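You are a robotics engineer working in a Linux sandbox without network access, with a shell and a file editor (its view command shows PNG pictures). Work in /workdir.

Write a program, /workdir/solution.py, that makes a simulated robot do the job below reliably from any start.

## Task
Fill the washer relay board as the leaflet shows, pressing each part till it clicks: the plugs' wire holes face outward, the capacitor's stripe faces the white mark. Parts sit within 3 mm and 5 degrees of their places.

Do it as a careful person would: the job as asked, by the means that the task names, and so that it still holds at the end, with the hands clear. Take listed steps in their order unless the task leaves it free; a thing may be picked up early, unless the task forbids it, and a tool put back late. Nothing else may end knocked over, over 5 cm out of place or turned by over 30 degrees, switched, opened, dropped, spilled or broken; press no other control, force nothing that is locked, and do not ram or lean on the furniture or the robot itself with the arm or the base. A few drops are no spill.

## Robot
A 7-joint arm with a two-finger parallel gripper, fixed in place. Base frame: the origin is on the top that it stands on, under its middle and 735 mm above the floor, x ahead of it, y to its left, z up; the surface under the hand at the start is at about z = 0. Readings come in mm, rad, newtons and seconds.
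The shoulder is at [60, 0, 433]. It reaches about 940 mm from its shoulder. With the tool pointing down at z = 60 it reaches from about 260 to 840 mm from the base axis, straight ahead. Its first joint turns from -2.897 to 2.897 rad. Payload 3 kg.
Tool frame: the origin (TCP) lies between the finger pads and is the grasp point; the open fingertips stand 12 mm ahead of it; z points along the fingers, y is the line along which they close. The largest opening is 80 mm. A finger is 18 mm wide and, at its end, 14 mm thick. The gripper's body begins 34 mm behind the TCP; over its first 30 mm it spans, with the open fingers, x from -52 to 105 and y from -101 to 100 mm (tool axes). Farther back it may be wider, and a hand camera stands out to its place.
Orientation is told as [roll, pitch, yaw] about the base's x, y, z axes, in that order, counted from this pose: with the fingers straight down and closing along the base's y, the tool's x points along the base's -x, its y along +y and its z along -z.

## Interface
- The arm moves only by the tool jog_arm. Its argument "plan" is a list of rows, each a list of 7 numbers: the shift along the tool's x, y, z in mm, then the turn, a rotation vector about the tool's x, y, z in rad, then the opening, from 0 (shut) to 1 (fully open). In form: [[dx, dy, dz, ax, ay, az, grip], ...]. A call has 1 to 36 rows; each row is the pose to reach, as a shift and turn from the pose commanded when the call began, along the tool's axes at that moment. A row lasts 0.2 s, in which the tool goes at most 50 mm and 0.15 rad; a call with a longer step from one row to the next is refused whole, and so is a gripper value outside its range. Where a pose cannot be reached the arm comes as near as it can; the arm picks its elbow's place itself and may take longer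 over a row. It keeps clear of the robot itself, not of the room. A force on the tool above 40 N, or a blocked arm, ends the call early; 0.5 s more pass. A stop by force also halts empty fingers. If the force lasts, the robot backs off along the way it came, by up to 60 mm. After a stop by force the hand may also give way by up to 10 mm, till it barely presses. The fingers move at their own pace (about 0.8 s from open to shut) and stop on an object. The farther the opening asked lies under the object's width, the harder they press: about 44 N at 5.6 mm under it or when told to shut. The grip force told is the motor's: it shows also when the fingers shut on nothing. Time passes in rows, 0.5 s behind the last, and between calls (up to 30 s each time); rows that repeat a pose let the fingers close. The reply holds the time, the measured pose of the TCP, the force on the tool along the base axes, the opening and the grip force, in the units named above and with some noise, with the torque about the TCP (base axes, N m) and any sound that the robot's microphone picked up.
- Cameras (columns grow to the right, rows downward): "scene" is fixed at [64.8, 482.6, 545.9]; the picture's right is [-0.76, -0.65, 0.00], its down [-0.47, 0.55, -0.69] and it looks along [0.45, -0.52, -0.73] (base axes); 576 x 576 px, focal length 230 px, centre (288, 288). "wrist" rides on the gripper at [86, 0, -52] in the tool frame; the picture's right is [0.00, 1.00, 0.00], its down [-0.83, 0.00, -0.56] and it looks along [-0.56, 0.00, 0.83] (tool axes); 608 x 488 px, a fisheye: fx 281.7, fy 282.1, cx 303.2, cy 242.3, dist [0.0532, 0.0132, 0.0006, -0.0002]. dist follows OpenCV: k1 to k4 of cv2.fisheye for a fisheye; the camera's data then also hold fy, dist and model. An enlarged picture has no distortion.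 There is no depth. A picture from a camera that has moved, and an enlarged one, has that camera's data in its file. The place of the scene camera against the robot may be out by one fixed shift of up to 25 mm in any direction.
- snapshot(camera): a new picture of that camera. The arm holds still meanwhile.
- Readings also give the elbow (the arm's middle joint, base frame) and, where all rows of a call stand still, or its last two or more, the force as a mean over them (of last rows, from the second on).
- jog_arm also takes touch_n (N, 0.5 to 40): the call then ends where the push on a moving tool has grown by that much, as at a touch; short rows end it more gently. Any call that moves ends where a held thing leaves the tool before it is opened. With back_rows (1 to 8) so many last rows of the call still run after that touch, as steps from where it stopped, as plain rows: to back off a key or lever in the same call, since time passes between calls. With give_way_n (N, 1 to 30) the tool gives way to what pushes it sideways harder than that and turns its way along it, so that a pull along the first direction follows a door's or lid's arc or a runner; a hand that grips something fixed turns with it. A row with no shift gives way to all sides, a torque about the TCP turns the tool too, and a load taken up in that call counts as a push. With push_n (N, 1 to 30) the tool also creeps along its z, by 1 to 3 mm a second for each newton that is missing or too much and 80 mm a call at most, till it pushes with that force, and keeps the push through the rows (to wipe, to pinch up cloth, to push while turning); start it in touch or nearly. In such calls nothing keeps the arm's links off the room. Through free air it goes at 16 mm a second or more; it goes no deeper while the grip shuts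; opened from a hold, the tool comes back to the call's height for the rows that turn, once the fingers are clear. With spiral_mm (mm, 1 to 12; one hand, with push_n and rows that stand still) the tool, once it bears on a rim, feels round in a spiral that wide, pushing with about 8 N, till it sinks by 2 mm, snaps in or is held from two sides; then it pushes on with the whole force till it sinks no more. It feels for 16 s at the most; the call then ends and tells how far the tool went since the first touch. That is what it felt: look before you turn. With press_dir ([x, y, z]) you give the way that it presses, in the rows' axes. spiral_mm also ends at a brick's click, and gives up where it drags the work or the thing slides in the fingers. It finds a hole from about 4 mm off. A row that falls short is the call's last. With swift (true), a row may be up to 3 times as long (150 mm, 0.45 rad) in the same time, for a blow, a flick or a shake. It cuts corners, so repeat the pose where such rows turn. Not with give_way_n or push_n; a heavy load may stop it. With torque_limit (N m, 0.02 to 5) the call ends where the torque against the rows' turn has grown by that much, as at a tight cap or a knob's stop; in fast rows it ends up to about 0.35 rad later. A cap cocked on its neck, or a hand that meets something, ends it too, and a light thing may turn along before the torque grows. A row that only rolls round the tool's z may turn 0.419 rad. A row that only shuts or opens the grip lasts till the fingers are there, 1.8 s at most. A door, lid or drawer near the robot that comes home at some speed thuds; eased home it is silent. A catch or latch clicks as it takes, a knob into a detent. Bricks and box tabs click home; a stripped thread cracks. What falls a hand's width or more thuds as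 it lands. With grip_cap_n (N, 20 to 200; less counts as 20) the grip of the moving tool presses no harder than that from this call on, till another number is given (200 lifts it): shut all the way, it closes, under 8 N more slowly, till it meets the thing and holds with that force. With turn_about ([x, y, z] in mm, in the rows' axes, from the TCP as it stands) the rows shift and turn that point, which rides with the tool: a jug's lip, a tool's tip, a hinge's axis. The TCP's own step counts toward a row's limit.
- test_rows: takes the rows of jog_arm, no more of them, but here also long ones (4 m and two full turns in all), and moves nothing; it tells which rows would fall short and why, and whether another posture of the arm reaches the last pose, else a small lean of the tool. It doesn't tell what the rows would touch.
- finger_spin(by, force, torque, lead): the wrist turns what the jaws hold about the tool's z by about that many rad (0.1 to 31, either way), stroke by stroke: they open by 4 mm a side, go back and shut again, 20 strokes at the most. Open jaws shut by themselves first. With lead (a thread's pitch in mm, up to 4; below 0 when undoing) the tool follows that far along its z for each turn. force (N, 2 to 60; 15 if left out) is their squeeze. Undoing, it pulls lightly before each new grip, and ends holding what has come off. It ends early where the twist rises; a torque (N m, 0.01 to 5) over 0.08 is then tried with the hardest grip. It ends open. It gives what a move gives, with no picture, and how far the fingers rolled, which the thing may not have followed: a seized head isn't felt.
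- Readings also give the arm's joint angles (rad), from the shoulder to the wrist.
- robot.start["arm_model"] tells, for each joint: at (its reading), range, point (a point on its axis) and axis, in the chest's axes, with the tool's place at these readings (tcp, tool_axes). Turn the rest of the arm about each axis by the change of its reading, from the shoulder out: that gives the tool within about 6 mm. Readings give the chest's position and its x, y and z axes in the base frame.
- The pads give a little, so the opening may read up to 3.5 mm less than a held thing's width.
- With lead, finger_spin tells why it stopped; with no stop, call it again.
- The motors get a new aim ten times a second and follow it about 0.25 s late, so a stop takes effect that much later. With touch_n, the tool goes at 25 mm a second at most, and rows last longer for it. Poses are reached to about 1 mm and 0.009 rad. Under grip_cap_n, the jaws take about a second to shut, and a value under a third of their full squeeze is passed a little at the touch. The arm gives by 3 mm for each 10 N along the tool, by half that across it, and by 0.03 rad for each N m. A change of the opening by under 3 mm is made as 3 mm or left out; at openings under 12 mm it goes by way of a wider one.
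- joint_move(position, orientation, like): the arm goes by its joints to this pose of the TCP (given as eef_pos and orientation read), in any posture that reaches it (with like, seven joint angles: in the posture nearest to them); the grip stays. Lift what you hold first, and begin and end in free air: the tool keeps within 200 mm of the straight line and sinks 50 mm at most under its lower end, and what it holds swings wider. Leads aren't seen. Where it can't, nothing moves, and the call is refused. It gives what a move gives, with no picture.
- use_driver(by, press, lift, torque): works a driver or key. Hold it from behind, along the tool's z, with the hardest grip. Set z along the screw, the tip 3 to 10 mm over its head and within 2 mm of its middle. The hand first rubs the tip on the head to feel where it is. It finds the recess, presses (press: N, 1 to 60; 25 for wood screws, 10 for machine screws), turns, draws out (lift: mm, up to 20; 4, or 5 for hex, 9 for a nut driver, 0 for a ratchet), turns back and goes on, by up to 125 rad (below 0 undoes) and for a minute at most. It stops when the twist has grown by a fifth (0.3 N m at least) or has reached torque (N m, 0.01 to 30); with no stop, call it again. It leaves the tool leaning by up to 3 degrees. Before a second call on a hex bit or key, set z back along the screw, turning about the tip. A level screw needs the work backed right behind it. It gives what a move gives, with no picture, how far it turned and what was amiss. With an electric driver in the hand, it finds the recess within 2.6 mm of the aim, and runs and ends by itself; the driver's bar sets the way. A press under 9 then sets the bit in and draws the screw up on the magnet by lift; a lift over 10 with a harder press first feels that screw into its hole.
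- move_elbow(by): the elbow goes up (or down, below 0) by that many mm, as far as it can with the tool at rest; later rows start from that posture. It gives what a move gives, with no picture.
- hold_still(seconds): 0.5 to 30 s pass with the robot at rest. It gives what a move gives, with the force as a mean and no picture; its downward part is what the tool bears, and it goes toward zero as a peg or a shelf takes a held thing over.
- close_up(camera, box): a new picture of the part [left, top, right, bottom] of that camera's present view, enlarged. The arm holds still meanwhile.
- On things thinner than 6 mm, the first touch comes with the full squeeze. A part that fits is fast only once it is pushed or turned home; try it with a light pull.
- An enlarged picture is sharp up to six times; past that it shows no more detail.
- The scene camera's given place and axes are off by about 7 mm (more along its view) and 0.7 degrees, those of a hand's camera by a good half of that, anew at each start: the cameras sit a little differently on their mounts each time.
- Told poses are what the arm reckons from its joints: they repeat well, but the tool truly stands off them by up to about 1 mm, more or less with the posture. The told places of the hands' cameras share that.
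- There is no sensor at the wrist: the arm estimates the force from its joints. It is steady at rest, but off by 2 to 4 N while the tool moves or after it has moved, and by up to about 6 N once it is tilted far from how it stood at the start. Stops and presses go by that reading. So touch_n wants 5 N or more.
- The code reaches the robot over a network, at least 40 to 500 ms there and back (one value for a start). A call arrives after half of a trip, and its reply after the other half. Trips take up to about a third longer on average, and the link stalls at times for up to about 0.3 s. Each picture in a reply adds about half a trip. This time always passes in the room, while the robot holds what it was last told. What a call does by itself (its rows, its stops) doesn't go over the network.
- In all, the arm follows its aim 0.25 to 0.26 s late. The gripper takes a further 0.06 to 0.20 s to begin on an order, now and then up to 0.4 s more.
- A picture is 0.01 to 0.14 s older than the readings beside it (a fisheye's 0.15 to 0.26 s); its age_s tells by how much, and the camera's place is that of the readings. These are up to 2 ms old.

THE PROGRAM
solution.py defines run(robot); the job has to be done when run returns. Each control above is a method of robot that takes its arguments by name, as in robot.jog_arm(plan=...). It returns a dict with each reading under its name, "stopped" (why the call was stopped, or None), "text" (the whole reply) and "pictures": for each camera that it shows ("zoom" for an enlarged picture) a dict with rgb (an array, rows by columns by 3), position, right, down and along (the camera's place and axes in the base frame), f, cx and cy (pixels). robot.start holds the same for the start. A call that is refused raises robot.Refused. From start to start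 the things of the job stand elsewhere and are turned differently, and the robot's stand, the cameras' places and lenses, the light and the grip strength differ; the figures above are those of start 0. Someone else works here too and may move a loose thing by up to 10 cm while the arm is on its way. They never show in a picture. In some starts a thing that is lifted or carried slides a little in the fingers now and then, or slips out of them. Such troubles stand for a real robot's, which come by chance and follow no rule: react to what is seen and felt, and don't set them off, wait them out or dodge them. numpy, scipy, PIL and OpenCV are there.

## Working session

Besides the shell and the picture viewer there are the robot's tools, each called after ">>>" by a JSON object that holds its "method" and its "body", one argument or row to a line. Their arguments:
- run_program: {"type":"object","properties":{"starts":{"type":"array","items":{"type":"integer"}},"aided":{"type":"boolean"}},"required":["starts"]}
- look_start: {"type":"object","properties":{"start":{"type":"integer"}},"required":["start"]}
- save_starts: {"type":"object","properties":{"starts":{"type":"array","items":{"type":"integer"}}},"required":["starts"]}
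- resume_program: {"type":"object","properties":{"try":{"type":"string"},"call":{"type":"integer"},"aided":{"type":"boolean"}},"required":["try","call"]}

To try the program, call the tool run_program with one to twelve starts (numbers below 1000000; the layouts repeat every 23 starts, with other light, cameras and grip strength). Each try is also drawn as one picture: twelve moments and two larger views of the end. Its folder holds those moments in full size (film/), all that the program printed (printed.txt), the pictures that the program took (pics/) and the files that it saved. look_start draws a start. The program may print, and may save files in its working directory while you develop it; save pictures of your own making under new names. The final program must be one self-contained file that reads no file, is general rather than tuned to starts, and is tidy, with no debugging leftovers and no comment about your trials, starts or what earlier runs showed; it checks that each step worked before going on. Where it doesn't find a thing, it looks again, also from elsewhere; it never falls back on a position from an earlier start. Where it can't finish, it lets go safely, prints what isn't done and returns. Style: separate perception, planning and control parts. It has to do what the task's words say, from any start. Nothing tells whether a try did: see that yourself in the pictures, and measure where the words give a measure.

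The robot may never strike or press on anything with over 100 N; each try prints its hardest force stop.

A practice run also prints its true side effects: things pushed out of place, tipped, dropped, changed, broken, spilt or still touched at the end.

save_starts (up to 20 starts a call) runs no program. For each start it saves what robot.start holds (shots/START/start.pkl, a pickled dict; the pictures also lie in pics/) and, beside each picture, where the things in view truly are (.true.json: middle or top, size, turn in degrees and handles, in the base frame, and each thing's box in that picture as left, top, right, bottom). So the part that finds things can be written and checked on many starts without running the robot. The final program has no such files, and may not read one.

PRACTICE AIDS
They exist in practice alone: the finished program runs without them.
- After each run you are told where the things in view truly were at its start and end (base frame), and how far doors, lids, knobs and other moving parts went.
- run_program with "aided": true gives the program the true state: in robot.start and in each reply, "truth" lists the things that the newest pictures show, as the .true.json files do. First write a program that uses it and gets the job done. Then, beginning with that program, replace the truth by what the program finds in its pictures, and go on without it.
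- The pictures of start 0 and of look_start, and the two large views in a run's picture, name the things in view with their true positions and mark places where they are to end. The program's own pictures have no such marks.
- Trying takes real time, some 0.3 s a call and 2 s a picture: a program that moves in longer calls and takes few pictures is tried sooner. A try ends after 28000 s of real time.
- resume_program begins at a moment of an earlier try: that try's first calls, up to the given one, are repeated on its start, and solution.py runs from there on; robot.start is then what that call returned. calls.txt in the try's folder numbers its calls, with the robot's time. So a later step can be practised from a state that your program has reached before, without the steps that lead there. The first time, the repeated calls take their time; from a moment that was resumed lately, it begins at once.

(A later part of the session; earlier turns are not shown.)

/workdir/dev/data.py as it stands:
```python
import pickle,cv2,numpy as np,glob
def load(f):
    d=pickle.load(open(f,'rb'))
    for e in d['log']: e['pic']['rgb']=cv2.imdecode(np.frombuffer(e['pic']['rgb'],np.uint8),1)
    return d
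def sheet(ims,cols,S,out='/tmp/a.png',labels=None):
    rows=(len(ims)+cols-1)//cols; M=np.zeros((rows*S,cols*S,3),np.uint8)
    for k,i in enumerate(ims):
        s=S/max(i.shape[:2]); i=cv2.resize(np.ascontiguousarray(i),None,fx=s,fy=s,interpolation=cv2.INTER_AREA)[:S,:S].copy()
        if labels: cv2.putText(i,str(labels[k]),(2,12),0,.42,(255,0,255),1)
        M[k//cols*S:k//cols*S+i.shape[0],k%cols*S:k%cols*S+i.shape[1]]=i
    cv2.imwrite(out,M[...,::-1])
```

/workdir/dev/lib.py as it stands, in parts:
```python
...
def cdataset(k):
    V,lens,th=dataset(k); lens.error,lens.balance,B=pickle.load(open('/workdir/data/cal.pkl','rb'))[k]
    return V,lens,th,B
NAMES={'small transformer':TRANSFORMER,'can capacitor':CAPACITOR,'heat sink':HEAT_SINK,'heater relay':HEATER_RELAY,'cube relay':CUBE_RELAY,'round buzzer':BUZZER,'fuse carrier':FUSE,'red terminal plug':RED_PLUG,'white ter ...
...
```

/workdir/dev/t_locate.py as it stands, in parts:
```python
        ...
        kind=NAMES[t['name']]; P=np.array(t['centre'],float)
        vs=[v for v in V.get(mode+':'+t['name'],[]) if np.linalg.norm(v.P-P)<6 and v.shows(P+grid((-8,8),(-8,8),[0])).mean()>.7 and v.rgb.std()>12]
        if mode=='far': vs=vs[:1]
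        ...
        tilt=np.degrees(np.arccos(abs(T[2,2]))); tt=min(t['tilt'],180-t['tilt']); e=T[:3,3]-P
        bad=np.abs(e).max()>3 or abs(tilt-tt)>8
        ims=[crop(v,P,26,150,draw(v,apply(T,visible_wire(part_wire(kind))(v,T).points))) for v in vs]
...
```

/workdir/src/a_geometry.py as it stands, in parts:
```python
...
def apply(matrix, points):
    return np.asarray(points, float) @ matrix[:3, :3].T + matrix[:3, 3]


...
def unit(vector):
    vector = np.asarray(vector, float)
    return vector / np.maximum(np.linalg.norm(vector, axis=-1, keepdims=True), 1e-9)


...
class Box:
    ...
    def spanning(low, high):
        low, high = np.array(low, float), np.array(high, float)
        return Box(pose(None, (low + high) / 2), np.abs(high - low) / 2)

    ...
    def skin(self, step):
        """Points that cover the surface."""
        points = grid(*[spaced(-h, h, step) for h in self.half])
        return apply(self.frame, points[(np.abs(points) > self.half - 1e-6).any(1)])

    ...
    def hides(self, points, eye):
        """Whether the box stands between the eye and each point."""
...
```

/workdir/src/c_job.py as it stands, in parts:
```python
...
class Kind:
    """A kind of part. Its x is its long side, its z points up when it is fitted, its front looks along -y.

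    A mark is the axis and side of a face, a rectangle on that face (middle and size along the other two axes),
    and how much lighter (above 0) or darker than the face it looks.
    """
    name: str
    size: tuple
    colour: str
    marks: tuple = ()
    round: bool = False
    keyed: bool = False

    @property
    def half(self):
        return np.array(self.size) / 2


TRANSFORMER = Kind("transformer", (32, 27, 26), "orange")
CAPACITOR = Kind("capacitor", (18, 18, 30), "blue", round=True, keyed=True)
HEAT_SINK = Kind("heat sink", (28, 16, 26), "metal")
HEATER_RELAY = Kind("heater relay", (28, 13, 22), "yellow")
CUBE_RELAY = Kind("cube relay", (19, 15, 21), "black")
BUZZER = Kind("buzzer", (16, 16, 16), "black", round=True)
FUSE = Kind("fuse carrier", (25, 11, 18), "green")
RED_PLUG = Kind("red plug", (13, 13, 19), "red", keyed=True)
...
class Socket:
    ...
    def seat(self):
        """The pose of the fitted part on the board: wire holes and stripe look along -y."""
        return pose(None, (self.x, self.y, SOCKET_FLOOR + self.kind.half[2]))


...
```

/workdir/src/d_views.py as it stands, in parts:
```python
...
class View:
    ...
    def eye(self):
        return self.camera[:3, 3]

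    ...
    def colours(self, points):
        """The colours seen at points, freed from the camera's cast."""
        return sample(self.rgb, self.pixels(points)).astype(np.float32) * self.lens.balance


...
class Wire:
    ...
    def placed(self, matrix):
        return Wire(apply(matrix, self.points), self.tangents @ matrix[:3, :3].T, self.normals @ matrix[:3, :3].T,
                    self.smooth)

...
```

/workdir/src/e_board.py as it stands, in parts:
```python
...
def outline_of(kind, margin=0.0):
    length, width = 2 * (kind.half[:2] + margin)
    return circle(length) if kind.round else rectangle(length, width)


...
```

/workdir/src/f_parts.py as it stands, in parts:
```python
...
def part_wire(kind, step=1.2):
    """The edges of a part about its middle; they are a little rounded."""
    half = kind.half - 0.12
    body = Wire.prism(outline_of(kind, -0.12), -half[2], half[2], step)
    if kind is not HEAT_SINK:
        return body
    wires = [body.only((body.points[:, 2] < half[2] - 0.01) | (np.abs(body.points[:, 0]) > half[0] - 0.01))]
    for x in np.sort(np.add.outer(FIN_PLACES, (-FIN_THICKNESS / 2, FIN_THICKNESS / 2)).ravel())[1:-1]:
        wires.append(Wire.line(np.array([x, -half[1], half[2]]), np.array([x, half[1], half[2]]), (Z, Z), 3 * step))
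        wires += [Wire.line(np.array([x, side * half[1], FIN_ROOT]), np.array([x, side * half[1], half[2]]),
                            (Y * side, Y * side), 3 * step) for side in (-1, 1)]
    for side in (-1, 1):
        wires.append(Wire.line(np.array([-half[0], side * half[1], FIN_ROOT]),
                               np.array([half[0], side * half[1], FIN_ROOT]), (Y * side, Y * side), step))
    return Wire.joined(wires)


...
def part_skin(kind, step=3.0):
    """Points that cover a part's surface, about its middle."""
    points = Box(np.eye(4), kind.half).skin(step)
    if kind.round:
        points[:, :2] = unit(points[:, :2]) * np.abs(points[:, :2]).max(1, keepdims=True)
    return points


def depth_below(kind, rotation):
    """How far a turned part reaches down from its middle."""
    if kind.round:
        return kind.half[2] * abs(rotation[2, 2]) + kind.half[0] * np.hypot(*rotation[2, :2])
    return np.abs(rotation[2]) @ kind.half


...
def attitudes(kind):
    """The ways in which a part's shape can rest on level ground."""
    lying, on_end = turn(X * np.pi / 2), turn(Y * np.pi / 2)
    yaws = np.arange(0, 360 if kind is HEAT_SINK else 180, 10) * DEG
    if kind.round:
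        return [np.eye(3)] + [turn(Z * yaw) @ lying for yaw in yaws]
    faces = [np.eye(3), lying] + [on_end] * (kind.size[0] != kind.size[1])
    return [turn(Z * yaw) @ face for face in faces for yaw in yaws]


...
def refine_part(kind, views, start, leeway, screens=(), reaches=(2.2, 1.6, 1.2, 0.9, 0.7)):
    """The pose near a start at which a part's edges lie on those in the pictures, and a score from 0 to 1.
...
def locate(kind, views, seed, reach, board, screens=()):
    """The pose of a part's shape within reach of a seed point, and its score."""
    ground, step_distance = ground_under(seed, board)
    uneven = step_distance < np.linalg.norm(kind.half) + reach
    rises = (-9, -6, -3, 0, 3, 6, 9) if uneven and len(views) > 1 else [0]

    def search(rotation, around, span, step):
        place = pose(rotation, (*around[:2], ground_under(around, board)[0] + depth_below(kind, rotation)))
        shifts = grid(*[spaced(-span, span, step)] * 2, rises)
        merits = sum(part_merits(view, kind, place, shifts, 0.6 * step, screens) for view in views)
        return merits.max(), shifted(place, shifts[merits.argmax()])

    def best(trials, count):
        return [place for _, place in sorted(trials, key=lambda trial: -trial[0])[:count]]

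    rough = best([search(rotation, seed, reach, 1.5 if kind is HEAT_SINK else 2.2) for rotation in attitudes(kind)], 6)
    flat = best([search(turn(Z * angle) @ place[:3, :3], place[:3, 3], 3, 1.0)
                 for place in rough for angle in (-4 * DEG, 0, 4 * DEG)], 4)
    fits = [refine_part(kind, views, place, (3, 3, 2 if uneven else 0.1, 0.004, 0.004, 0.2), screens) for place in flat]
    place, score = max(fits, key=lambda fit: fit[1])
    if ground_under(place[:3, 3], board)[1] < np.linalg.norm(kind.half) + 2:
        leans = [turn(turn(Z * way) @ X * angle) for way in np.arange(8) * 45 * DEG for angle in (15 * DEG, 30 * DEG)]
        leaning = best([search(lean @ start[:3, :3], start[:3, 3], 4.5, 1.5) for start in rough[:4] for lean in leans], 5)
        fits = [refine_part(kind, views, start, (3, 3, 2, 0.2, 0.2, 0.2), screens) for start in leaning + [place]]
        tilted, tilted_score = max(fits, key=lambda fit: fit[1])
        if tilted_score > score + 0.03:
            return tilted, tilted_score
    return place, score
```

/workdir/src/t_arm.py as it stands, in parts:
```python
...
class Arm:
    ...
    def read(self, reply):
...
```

View /tmp/near.png

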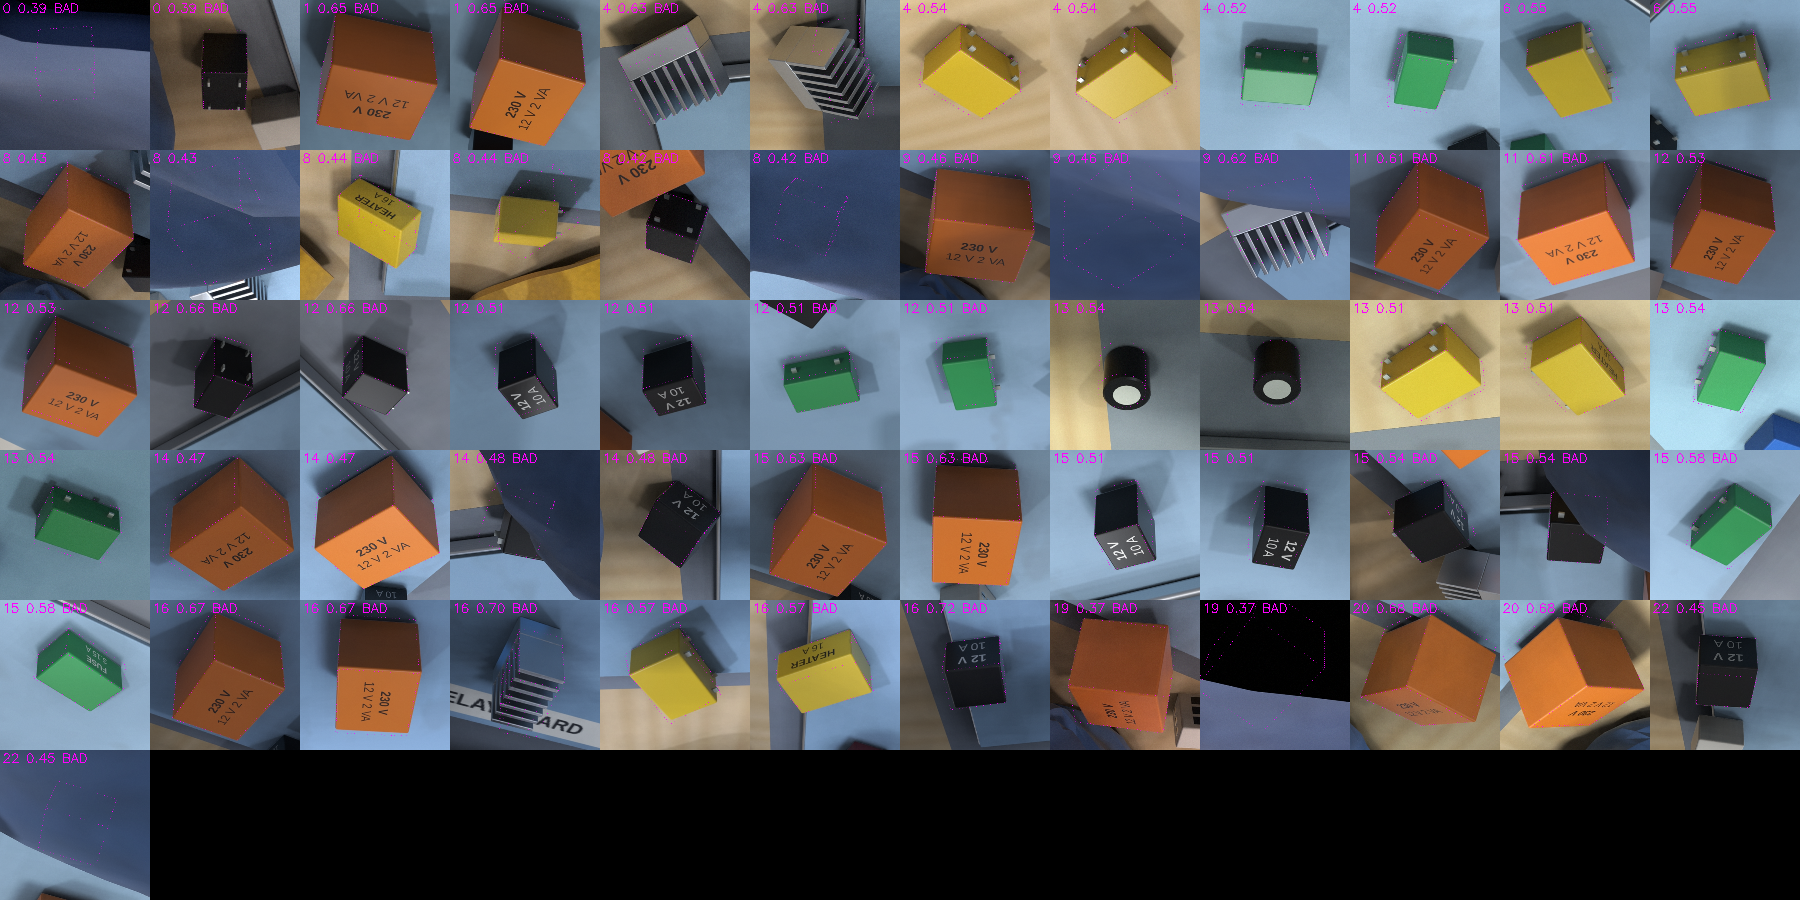

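```bash
cd /workdir && python3 - <<'E'
s=open('src/c_job.py').read()
s=s.replace('''    keyed: bool = False

    @property
    def half(self):
        return np.array(self.size) / 2
''','''    keyed: bool = False
    pins: float = 0.0

    @property
    def half(self):
        return np.array(self.size) / 2

    @property
    def box(self):
        """The room that the part takes, pins included, about the middle of its body."""
        return Box.spanning(-self.half - Z * self.pins, self.half)
''')
s=s.replace('(32, 27, 26), "orange")','(32, 27, 24), "orange", pins=2)').replace('(28, 13, 22), "yellow")','(28, 13, 20), "yellow", pins=2)').replace('(19, 15, 21), "black")','(19, 15, 19), "black", pins=2)').replace('(25, 11, 18), "green")','(25, 11, 16), "green", pins=2)')
s=s.replace("SOCKET_FLOOR + self.kind.half[2]))","SOCKET_FLOOR + self.kind.pins + self.kind.half[2]))")
open('src/c_job.py','w').write(s)
s=open('src/f_parts.py').read()
s=s.replace("kind.half - 0.12","kind.half - 0.18").replace("outline_of(kind, -0.12)","outline_of(kind, -0.18)")
s=s.replace("    points = Box(np.eye(4), kind.half).skin(step)","    points = kind.box.skin(step)")
s=s.replace("    return np.abs(rotation[2]) @ kind.half\n","    return np.abs(rotation[2]) @ kind.half + kind.pins * max(rotation[2, 2], 0)\n")
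s=s.replace("faces = [np.eye(3), lying] + [on_end] * (kind.size[0] != kind.size[1])","faces = [np.eye(3), lying] + [on_end] * (kind.size[0] not in kind.size[1:])")
s=s.replace("(3, 3, 2 if uneven else 0.1, 0.004, 0.004, 0.2)","(3, 3, 2 if uneven else 0.1 + 0.3 * kind.pins, 0.004, 0.004, 0.2)")
open('src/f_parts.py','w').write(s)
s=open('dev/t_locate.py').read()
s=s.replace("bad=np.abs(e).max()>3 or abs(tilt-tt)>8","""
        if kind is CUBE_RELAY: tilt=min((tilt,np.degrees(np.arccos(abs(T[2,0])))),key=lambda a:abs(a-tt))
        bad=np.abs(e).max()>3.3 or abs(tilt-tt)>8""".strip())
s=s.replace("and v.rgb.std()>12]","and v.rgb.std()>12 and not any(Box.spanning(*b).placed(B).hides(P[None],v.eye)[0] for b in [((-600,-60,0),(-385,160,125)),((390,-80,0),(600,120,70))])]")
open('dev/t_locate.py','w').write(s)
E
export OMP_NUM_THREADS=1; (python3 dev/t_locate.py far > /tmp/far.txt 2>&1 &  python3 dev/t_locate.py near > /tmp/near.txt 2>&1; wait); cat /tmp/far.txt /tmp/near.txt
cat > /tmp/v.py <<'E'
exec(open('/workdir/dev/lib.py').read())
R=pickle.load(open('/tmp/loc_near.pkl','rb')); F={}
for k in (4,7,9,10,13,14,18,19,20,22,3):
    V,lens,th,B=cdataset(k)
    for o in R[k]:
        if o['bad'] or o['score']<.7: continue
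        kind=NAMES[o['name']]; T=o['T']
        for v in [v for v in V['near:'+o['name']] if np.linalg.norm(v.P-o['P'])<6]:
            T,_=refine_part(kind,[v],T,(1,1,1,.01,.01,.01))
            for ax in range(3):
                for sg in (-1,1):
                    n=T[:3,ax]*sg
                    if n@unit(v.eye-T[:3,3])<.55 or (kind.round and ax<2): continue
                    a,b=[i for i in range(3) if i!=ax]; U,W=np.meshgrid(np.arange(-17.5,17.5,.2),-np.arange(-17.5,17.5,.2))
                    P=np.zeros((*U.shape,3)); P[...,a]=U; P[...,b]=W; P[...,ax]=sg*kind.half[ax]
                    im=np.clip(v.colours(apply(T,P)),0,255); m=(abs(U)<kind.half[a]-1)&(abs(W)<kind.half[b]-1)
                    F.setdefault(o['name'],[]).append((np.log(im[m]+20).std(0).mean(),ax,np.clip(im*170/np.percentile(im[m],97),0,255).astype('u1')))
ims=[]
for n in NAMES:
    L=sorted(F[n],key=lambda f:-f[0]); pick=[]
    for ax in (2,1,0): 
        c=[f for f in L if f[1]==ax]; pick+=c[:len(c)//2+1:max(1,len(c)//7)][:4 if ax else 2]
    ims+=[f[2] for f in pick]+[np.zeros((175,175,3),'u1')]*(10-len(pick))
sheet(ims,10,175)
E
python3 /tmp/v.py
```

```text
0 white terminal plug err [0.6 1.7 1.8] tilt 80 90 score 0.88 BAD
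0 12 3.0
1 heat sink err [ 5.5 -8.   1.9] tilt 90 67 score 0.69 BAD
2 heater relay err [-0.   0.4  3.6] tilt 83 90 score 0.99 BAD
3 heat sink err [ 2.1 -2.   5. ] tilt 0 90 score 0.75 BAD
4 heat sink err [-0.3 -2.2  1.7] tilt 20 57 score 0.85 BAD
4 cube relay err [-1.  -0.1  3.7] tilt 90 90 score 0.81 BAD
7 round buzzer err [ 0.6 -0.5  1.8] tilt 15 0 score 0.92 BAD
7 fuse carrier err [-1.4  0.5  3.1] tilt 77 90 score 0.95 BAD
8 heat sink err [4.2 1.  5. ] tilt 0 90 score 0.8 BAD
9 small transformer err [ 2.8  1.5 -2.5] tilt 12 0 score 0.9 BAD
9 heat sink err [-0.5 -1.5  5.2] tilt 77 67 score 0.71 BAD
9 round buzzer err [ 1.3 -1.5  1.9] tilt 16 0 score 0.94 BAD
10 heat sink err [-1.1 -0.   6. ] tilt 90 90 score 0.63 BAD
10 red terminal plug err [0.  0.  2.2] tilt 81 90 score 0.96 BAD
12 heat sink err [ 1.7  1.7 -1. ] tilt 90 81 score 0.7 BAD
12 heater relay err [ 1.9 -3.7 -0.5] tilt 90 90 score 0.85 BAD
12 red terminal plug err [ 1.5 -3.5  4.2] tilt 23 90 score 0.87 BAD
14 red terminal plug err [-0.3 -1.6  1.8] tilt 79 90 score 0.92 BAD
15 heat sink err [-1.7 -1.3  0.5] tilt 22 68 score 0.61 BAD
15 cube relay err [ 1.1  2.  -5.6] tilt 87 90 score 0.81 BAD
15 round buzzer err [-5.2  1.3 -0. ] tilt 90 88 score 0.55 BAD
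16 can capacitor err [ 2.  -1.6 -8.7] tilt 90 90 score 0.88 BAD
17 heater relay err [ 1.  -0.7  3.8] tilt 85 90 score 0.94 BAD
18 cube relay err [ 0.6 -1.7  5.5] tilt 76 90 score 0.78 BAD
19 heat sink err [ 5.6 -3.1  5. ] tilt 0 90 score 0.68 BAD
19 cube relay err [ 0.1 -1.6  2.9] tilt 80 90 score 0.85 BAD
19 round buzzer err [ 3.2 -2.5  1.8] tilt 17 0 score 0.92 BAD
20 heat sink err [-4.1 -2.2  5. ] tilt 0 90 score 0.79 BAD
21 heat sink err [-2.2 -2.6  5.8] tilt 90 90 score 0.81 BAD
21 heater relay err [ 0.4 -0.9  3.6] tilt 84 90 score 0.94 BAD
21 round buzzer err [ 2.8 -1.   1.8] tilt 16 0 score 0.72 BAD
22 cube relay err [2.1 1.4 3.1] tilt 82 90 score 0.92 BAD
small transformer [0.8  0.8  0.83 0.9 ]
can capacitor [0.68 0.74 0.78 0.88]
heat sink [0.61 0.68 0.81 0.92]
heater relay [0.82 0.84 0.89 0.95]
cube relay [0.63 0.66 0.78 0.86]
round buzzer [0.55 0.67 0.79 0.91]
fuse carrier [0.77 0.79 0.89 0.91]
red terminal plug [0.77 0.81 0.89 0.96]
white terminal plug [0.74 0.79 0.87 0.95]
blue terminal plug [0.85 0.85 0.9  0.94]
0 12 5.4
2 heat sink err [-3.2 -2.5 -4.6] tilt 0 90 score 0.78 BAD
4 heat sink err [ 9.3 -4.4  5. ] tilt 58 57 score 0.71 BAD
5 heat sink err [ 0.1 -1.   1. ] tilt 90 0 score 0.84 BAD
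7 heat sink err [ 0.8 -0.7  1. ] tilt 90 0 score 0.82 BAD
12 white terminal plug err [-2.5  0.7 -0.5] tilt 90 90 score 0.54 
13 round buzzer err [-0.5 -0.6 -0. ] tilt 0 0 score 0.52 
19 small transformer err [-1.6  4.1 -2.1] tilt 16 22 score 0.64 BAD
small transformer [0.62 0.65 0.91 0.95]
can capacitor [0.61 0.64 0.75 0.84]
heat sink [0.71 0.74 0.83 0.86]
heater relay [0.68 0.71 0.84 0.92]
cube relay [0.55 0.69 0.85 0.92]
round buzzer [0.52 0.69 0.84 0.88]
fuse carrier [0.68 0.73 0.89 0.94]
red terminal plug [0.59 0.7  0.85 0.94]
white terminal plug [0.54 0.72 0.79 0.88]
blue terminal plug [0.64 0.74 0.89 0.94]
```

View /tmp/a.png

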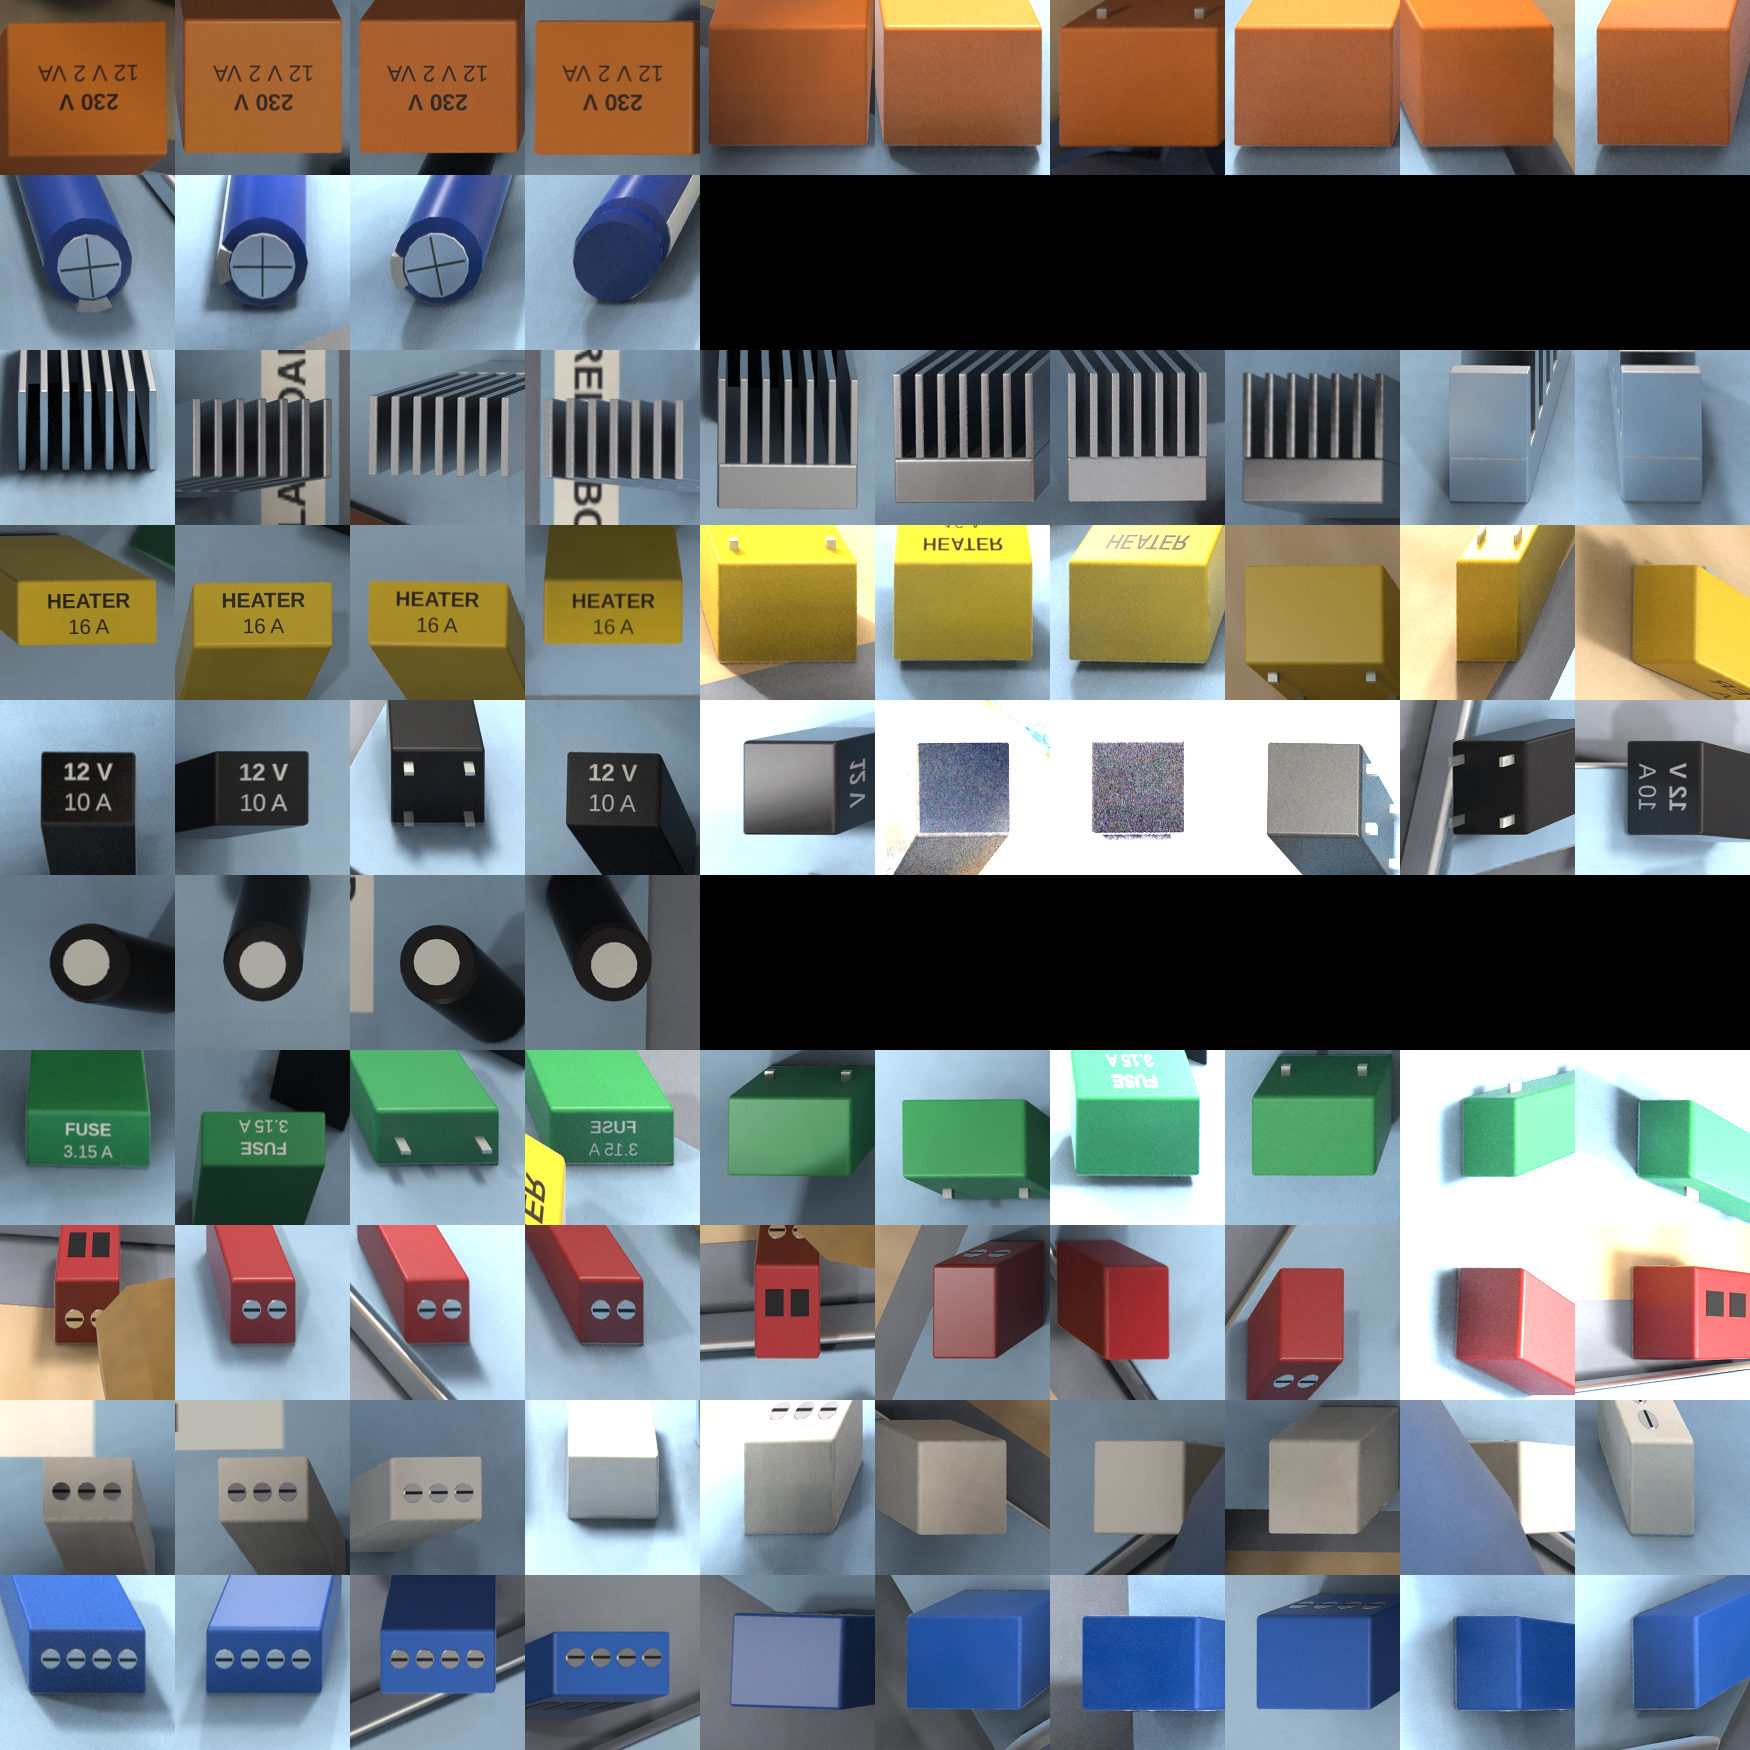

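```bash
cd /workdir && ls -la . src dev data | head -120 && wc -l src/*.py
```

```text
.:
total 88
drwxr-xr-x  9 agent agent  4096 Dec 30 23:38 .
drwxr-xr-x 22 root  root   4096 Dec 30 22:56 ..
drwxr-xr-x  2 agent agent  4096 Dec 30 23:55 data
drwxr-xr-x  2 agent agent  4096 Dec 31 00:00 dev
drwxr-xr-x  2 agent agent  4096 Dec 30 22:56 pics
drwxr-xr-x 35 agent agent  4096 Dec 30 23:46 runs
drwxr-xr-x 28 agent agent  4096 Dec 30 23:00 shots
-rw-r--r--  1 agent agent 37666 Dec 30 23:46 solution.py
drwxr-xr-x  2 agent agent  4096 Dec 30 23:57 src
drwxr-xr-x  3 agent agent  4096 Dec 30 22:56 start0
-rw-r--r--  1 agent agent   664 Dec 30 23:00 tab.py
-rw-r--r--  1 agent agent  1046 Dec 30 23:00 tab2.py

data:
total 464640
drwxr-xr-x 2 agent agent     4096 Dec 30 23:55 .
drwxr-xr-x 9 agent agent     4096 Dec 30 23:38 ..
-rw-r--r-- 1 agent agent 24833136 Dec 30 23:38 0.pkl
-rw-r--r-- 1 agent agent 16761109 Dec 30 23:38 1.pkl
-rw-r--r-- 1 agent agent 20847224 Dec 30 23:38 10.pkl
-rw-r--r-- 1 agent agent 17545159 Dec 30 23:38 11.pkl
-rw-r--r-- 1 agent agent 16973851 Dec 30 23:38 12.pkl
-rw-r--r-- 1 agent agent 24554511 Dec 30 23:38 13.pkl
-rw-r--r-- 1 agent agent 20468009 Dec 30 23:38 14.pkl
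-rw-r--r-- 1 agent agent 19132281 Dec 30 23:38 15.pkl
-rw-r--r-- 1 agent agent 17060519 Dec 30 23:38 16.pkl
-rw-r--r-- 1 agent agent 24403205 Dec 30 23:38 17.pkl
-rw-r--r-- 1 agent agent 21020911 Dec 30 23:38 18.pkl
-rw-r--r-- 1 agent agent 23555890 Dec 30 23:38 19.pkl
-rw-r--r-- 1 agent agent 17121323 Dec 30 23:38 2.pkl
-rw-r--r-- 1 agent agent 22715130 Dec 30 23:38 20.pkl
-rw-r--r-- 1 agent agent 18878074 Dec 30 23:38 21.pkl
-rw-r--r-- 1 agent agent 18739335 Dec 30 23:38 22.pkl
-rw-r--r-- 1 agent agent 24552042 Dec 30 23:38 3.pkl
-rw-r--r-- 1 agent agent 22565477 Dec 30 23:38 4.pkl
-rw-r--r-- 1 agent agent 19099736 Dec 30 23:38 5.pkl
-rw-r--r-- 1 agent agent 19141347 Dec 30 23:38 6.pkl
-rw-r--r-- 1 agent agent 23810313 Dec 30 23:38 7.pkl
-rw-r--r-- 1 agent agent 25086977 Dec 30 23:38 8.pkl
-rw-r--r-- 1 agent agent 16851546 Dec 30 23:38 9.pkl
-rw-r--r-- 1 agent agent     6688 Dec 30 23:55 cal.pkl

dev:
total 76
drwxr-xr-x 2 agent agent 4096 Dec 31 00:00 .
drwxr-xr-x 9 agent agent 4096 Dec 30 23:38 ..
-rw-r--r-- 1 agent agent 2923 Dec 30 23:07 base.py
-rw-r--r-- 1 agent agent 5991 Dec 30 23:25 collect.py
-rw-r--r-- 1 agent agent  652 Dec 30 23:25 data.py
-rw-r--r-- 1 agent agent 3847 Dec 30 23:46 dev2.py
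-rw-r--r-- 1 agent agent 2634 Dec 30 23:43 exp1.py
-rw-r--r-- 1 agent agent  785 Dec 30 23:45 exp2.py
-rw-r--r-- 1 agent agent 1776 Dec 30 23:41 fitboard.py
-rw-r--r-- 1 agent agent 3479 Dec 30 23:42 fitboard2.py
-rw-r--r-- 1 agent agent 2049 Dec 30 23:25 layouts.py
-rw-r--r-- 1 agent agent 1738 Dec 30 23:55 lib.py
-rw-r--r-- 1 agent agent  469 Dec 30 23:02 mont.py
-rw-r--r-- 1 agent agent  644 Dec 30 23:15 montc.py
-rw-r--r-- 1 agent agent 1637 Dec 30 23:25 run_collect.py
-rw-r--r-- 1 agent agent  835 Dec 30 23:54 t_board.py
-rw-r--r-- 1 agent agent  815 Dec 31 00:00 t_dims.py
-rw-r--r-- 1 agent agent 1845 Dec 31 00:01 t_locate.py

src:
total 72
drwxr-xr-x 2 agent agent  4096 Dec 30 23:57 .
drwxr-xr-x 9 agent agent  4096 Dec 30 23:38 ..
-rw-r--r-- 1 agent agent  3879 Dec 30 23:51 a_geometry.py
-rw-r--r-- 1 agent agent  5437 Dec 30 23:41 b_robot.py
-rw-r--r-- 1 agent agent  2908 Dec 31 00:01 c_job.py
-rw-r--r-- 1 agent agent 13260 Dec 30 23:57 d_views.py
-rw-r--r-- 1 agent agent  6468 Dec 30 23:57 e_board.py
-rw-r--r-- 1 agent agent  7341 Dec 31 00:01 f_parts.py
-rw-r--r-- 1 agent agent  7301 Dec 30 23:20 p_motion.py
-rw-r--r-- 1 agent agent  4374 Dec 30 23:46 t_arm.py
  126 src/a_geometry.py
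  109 src/b_robot.py
   74 src/c_job.py
  271 src/d_views.py
  122 src/e_board.py
  138 src/f_parts.py
  143 src/p_motion.py
   88 src/t_arm.py
 1071 total
```

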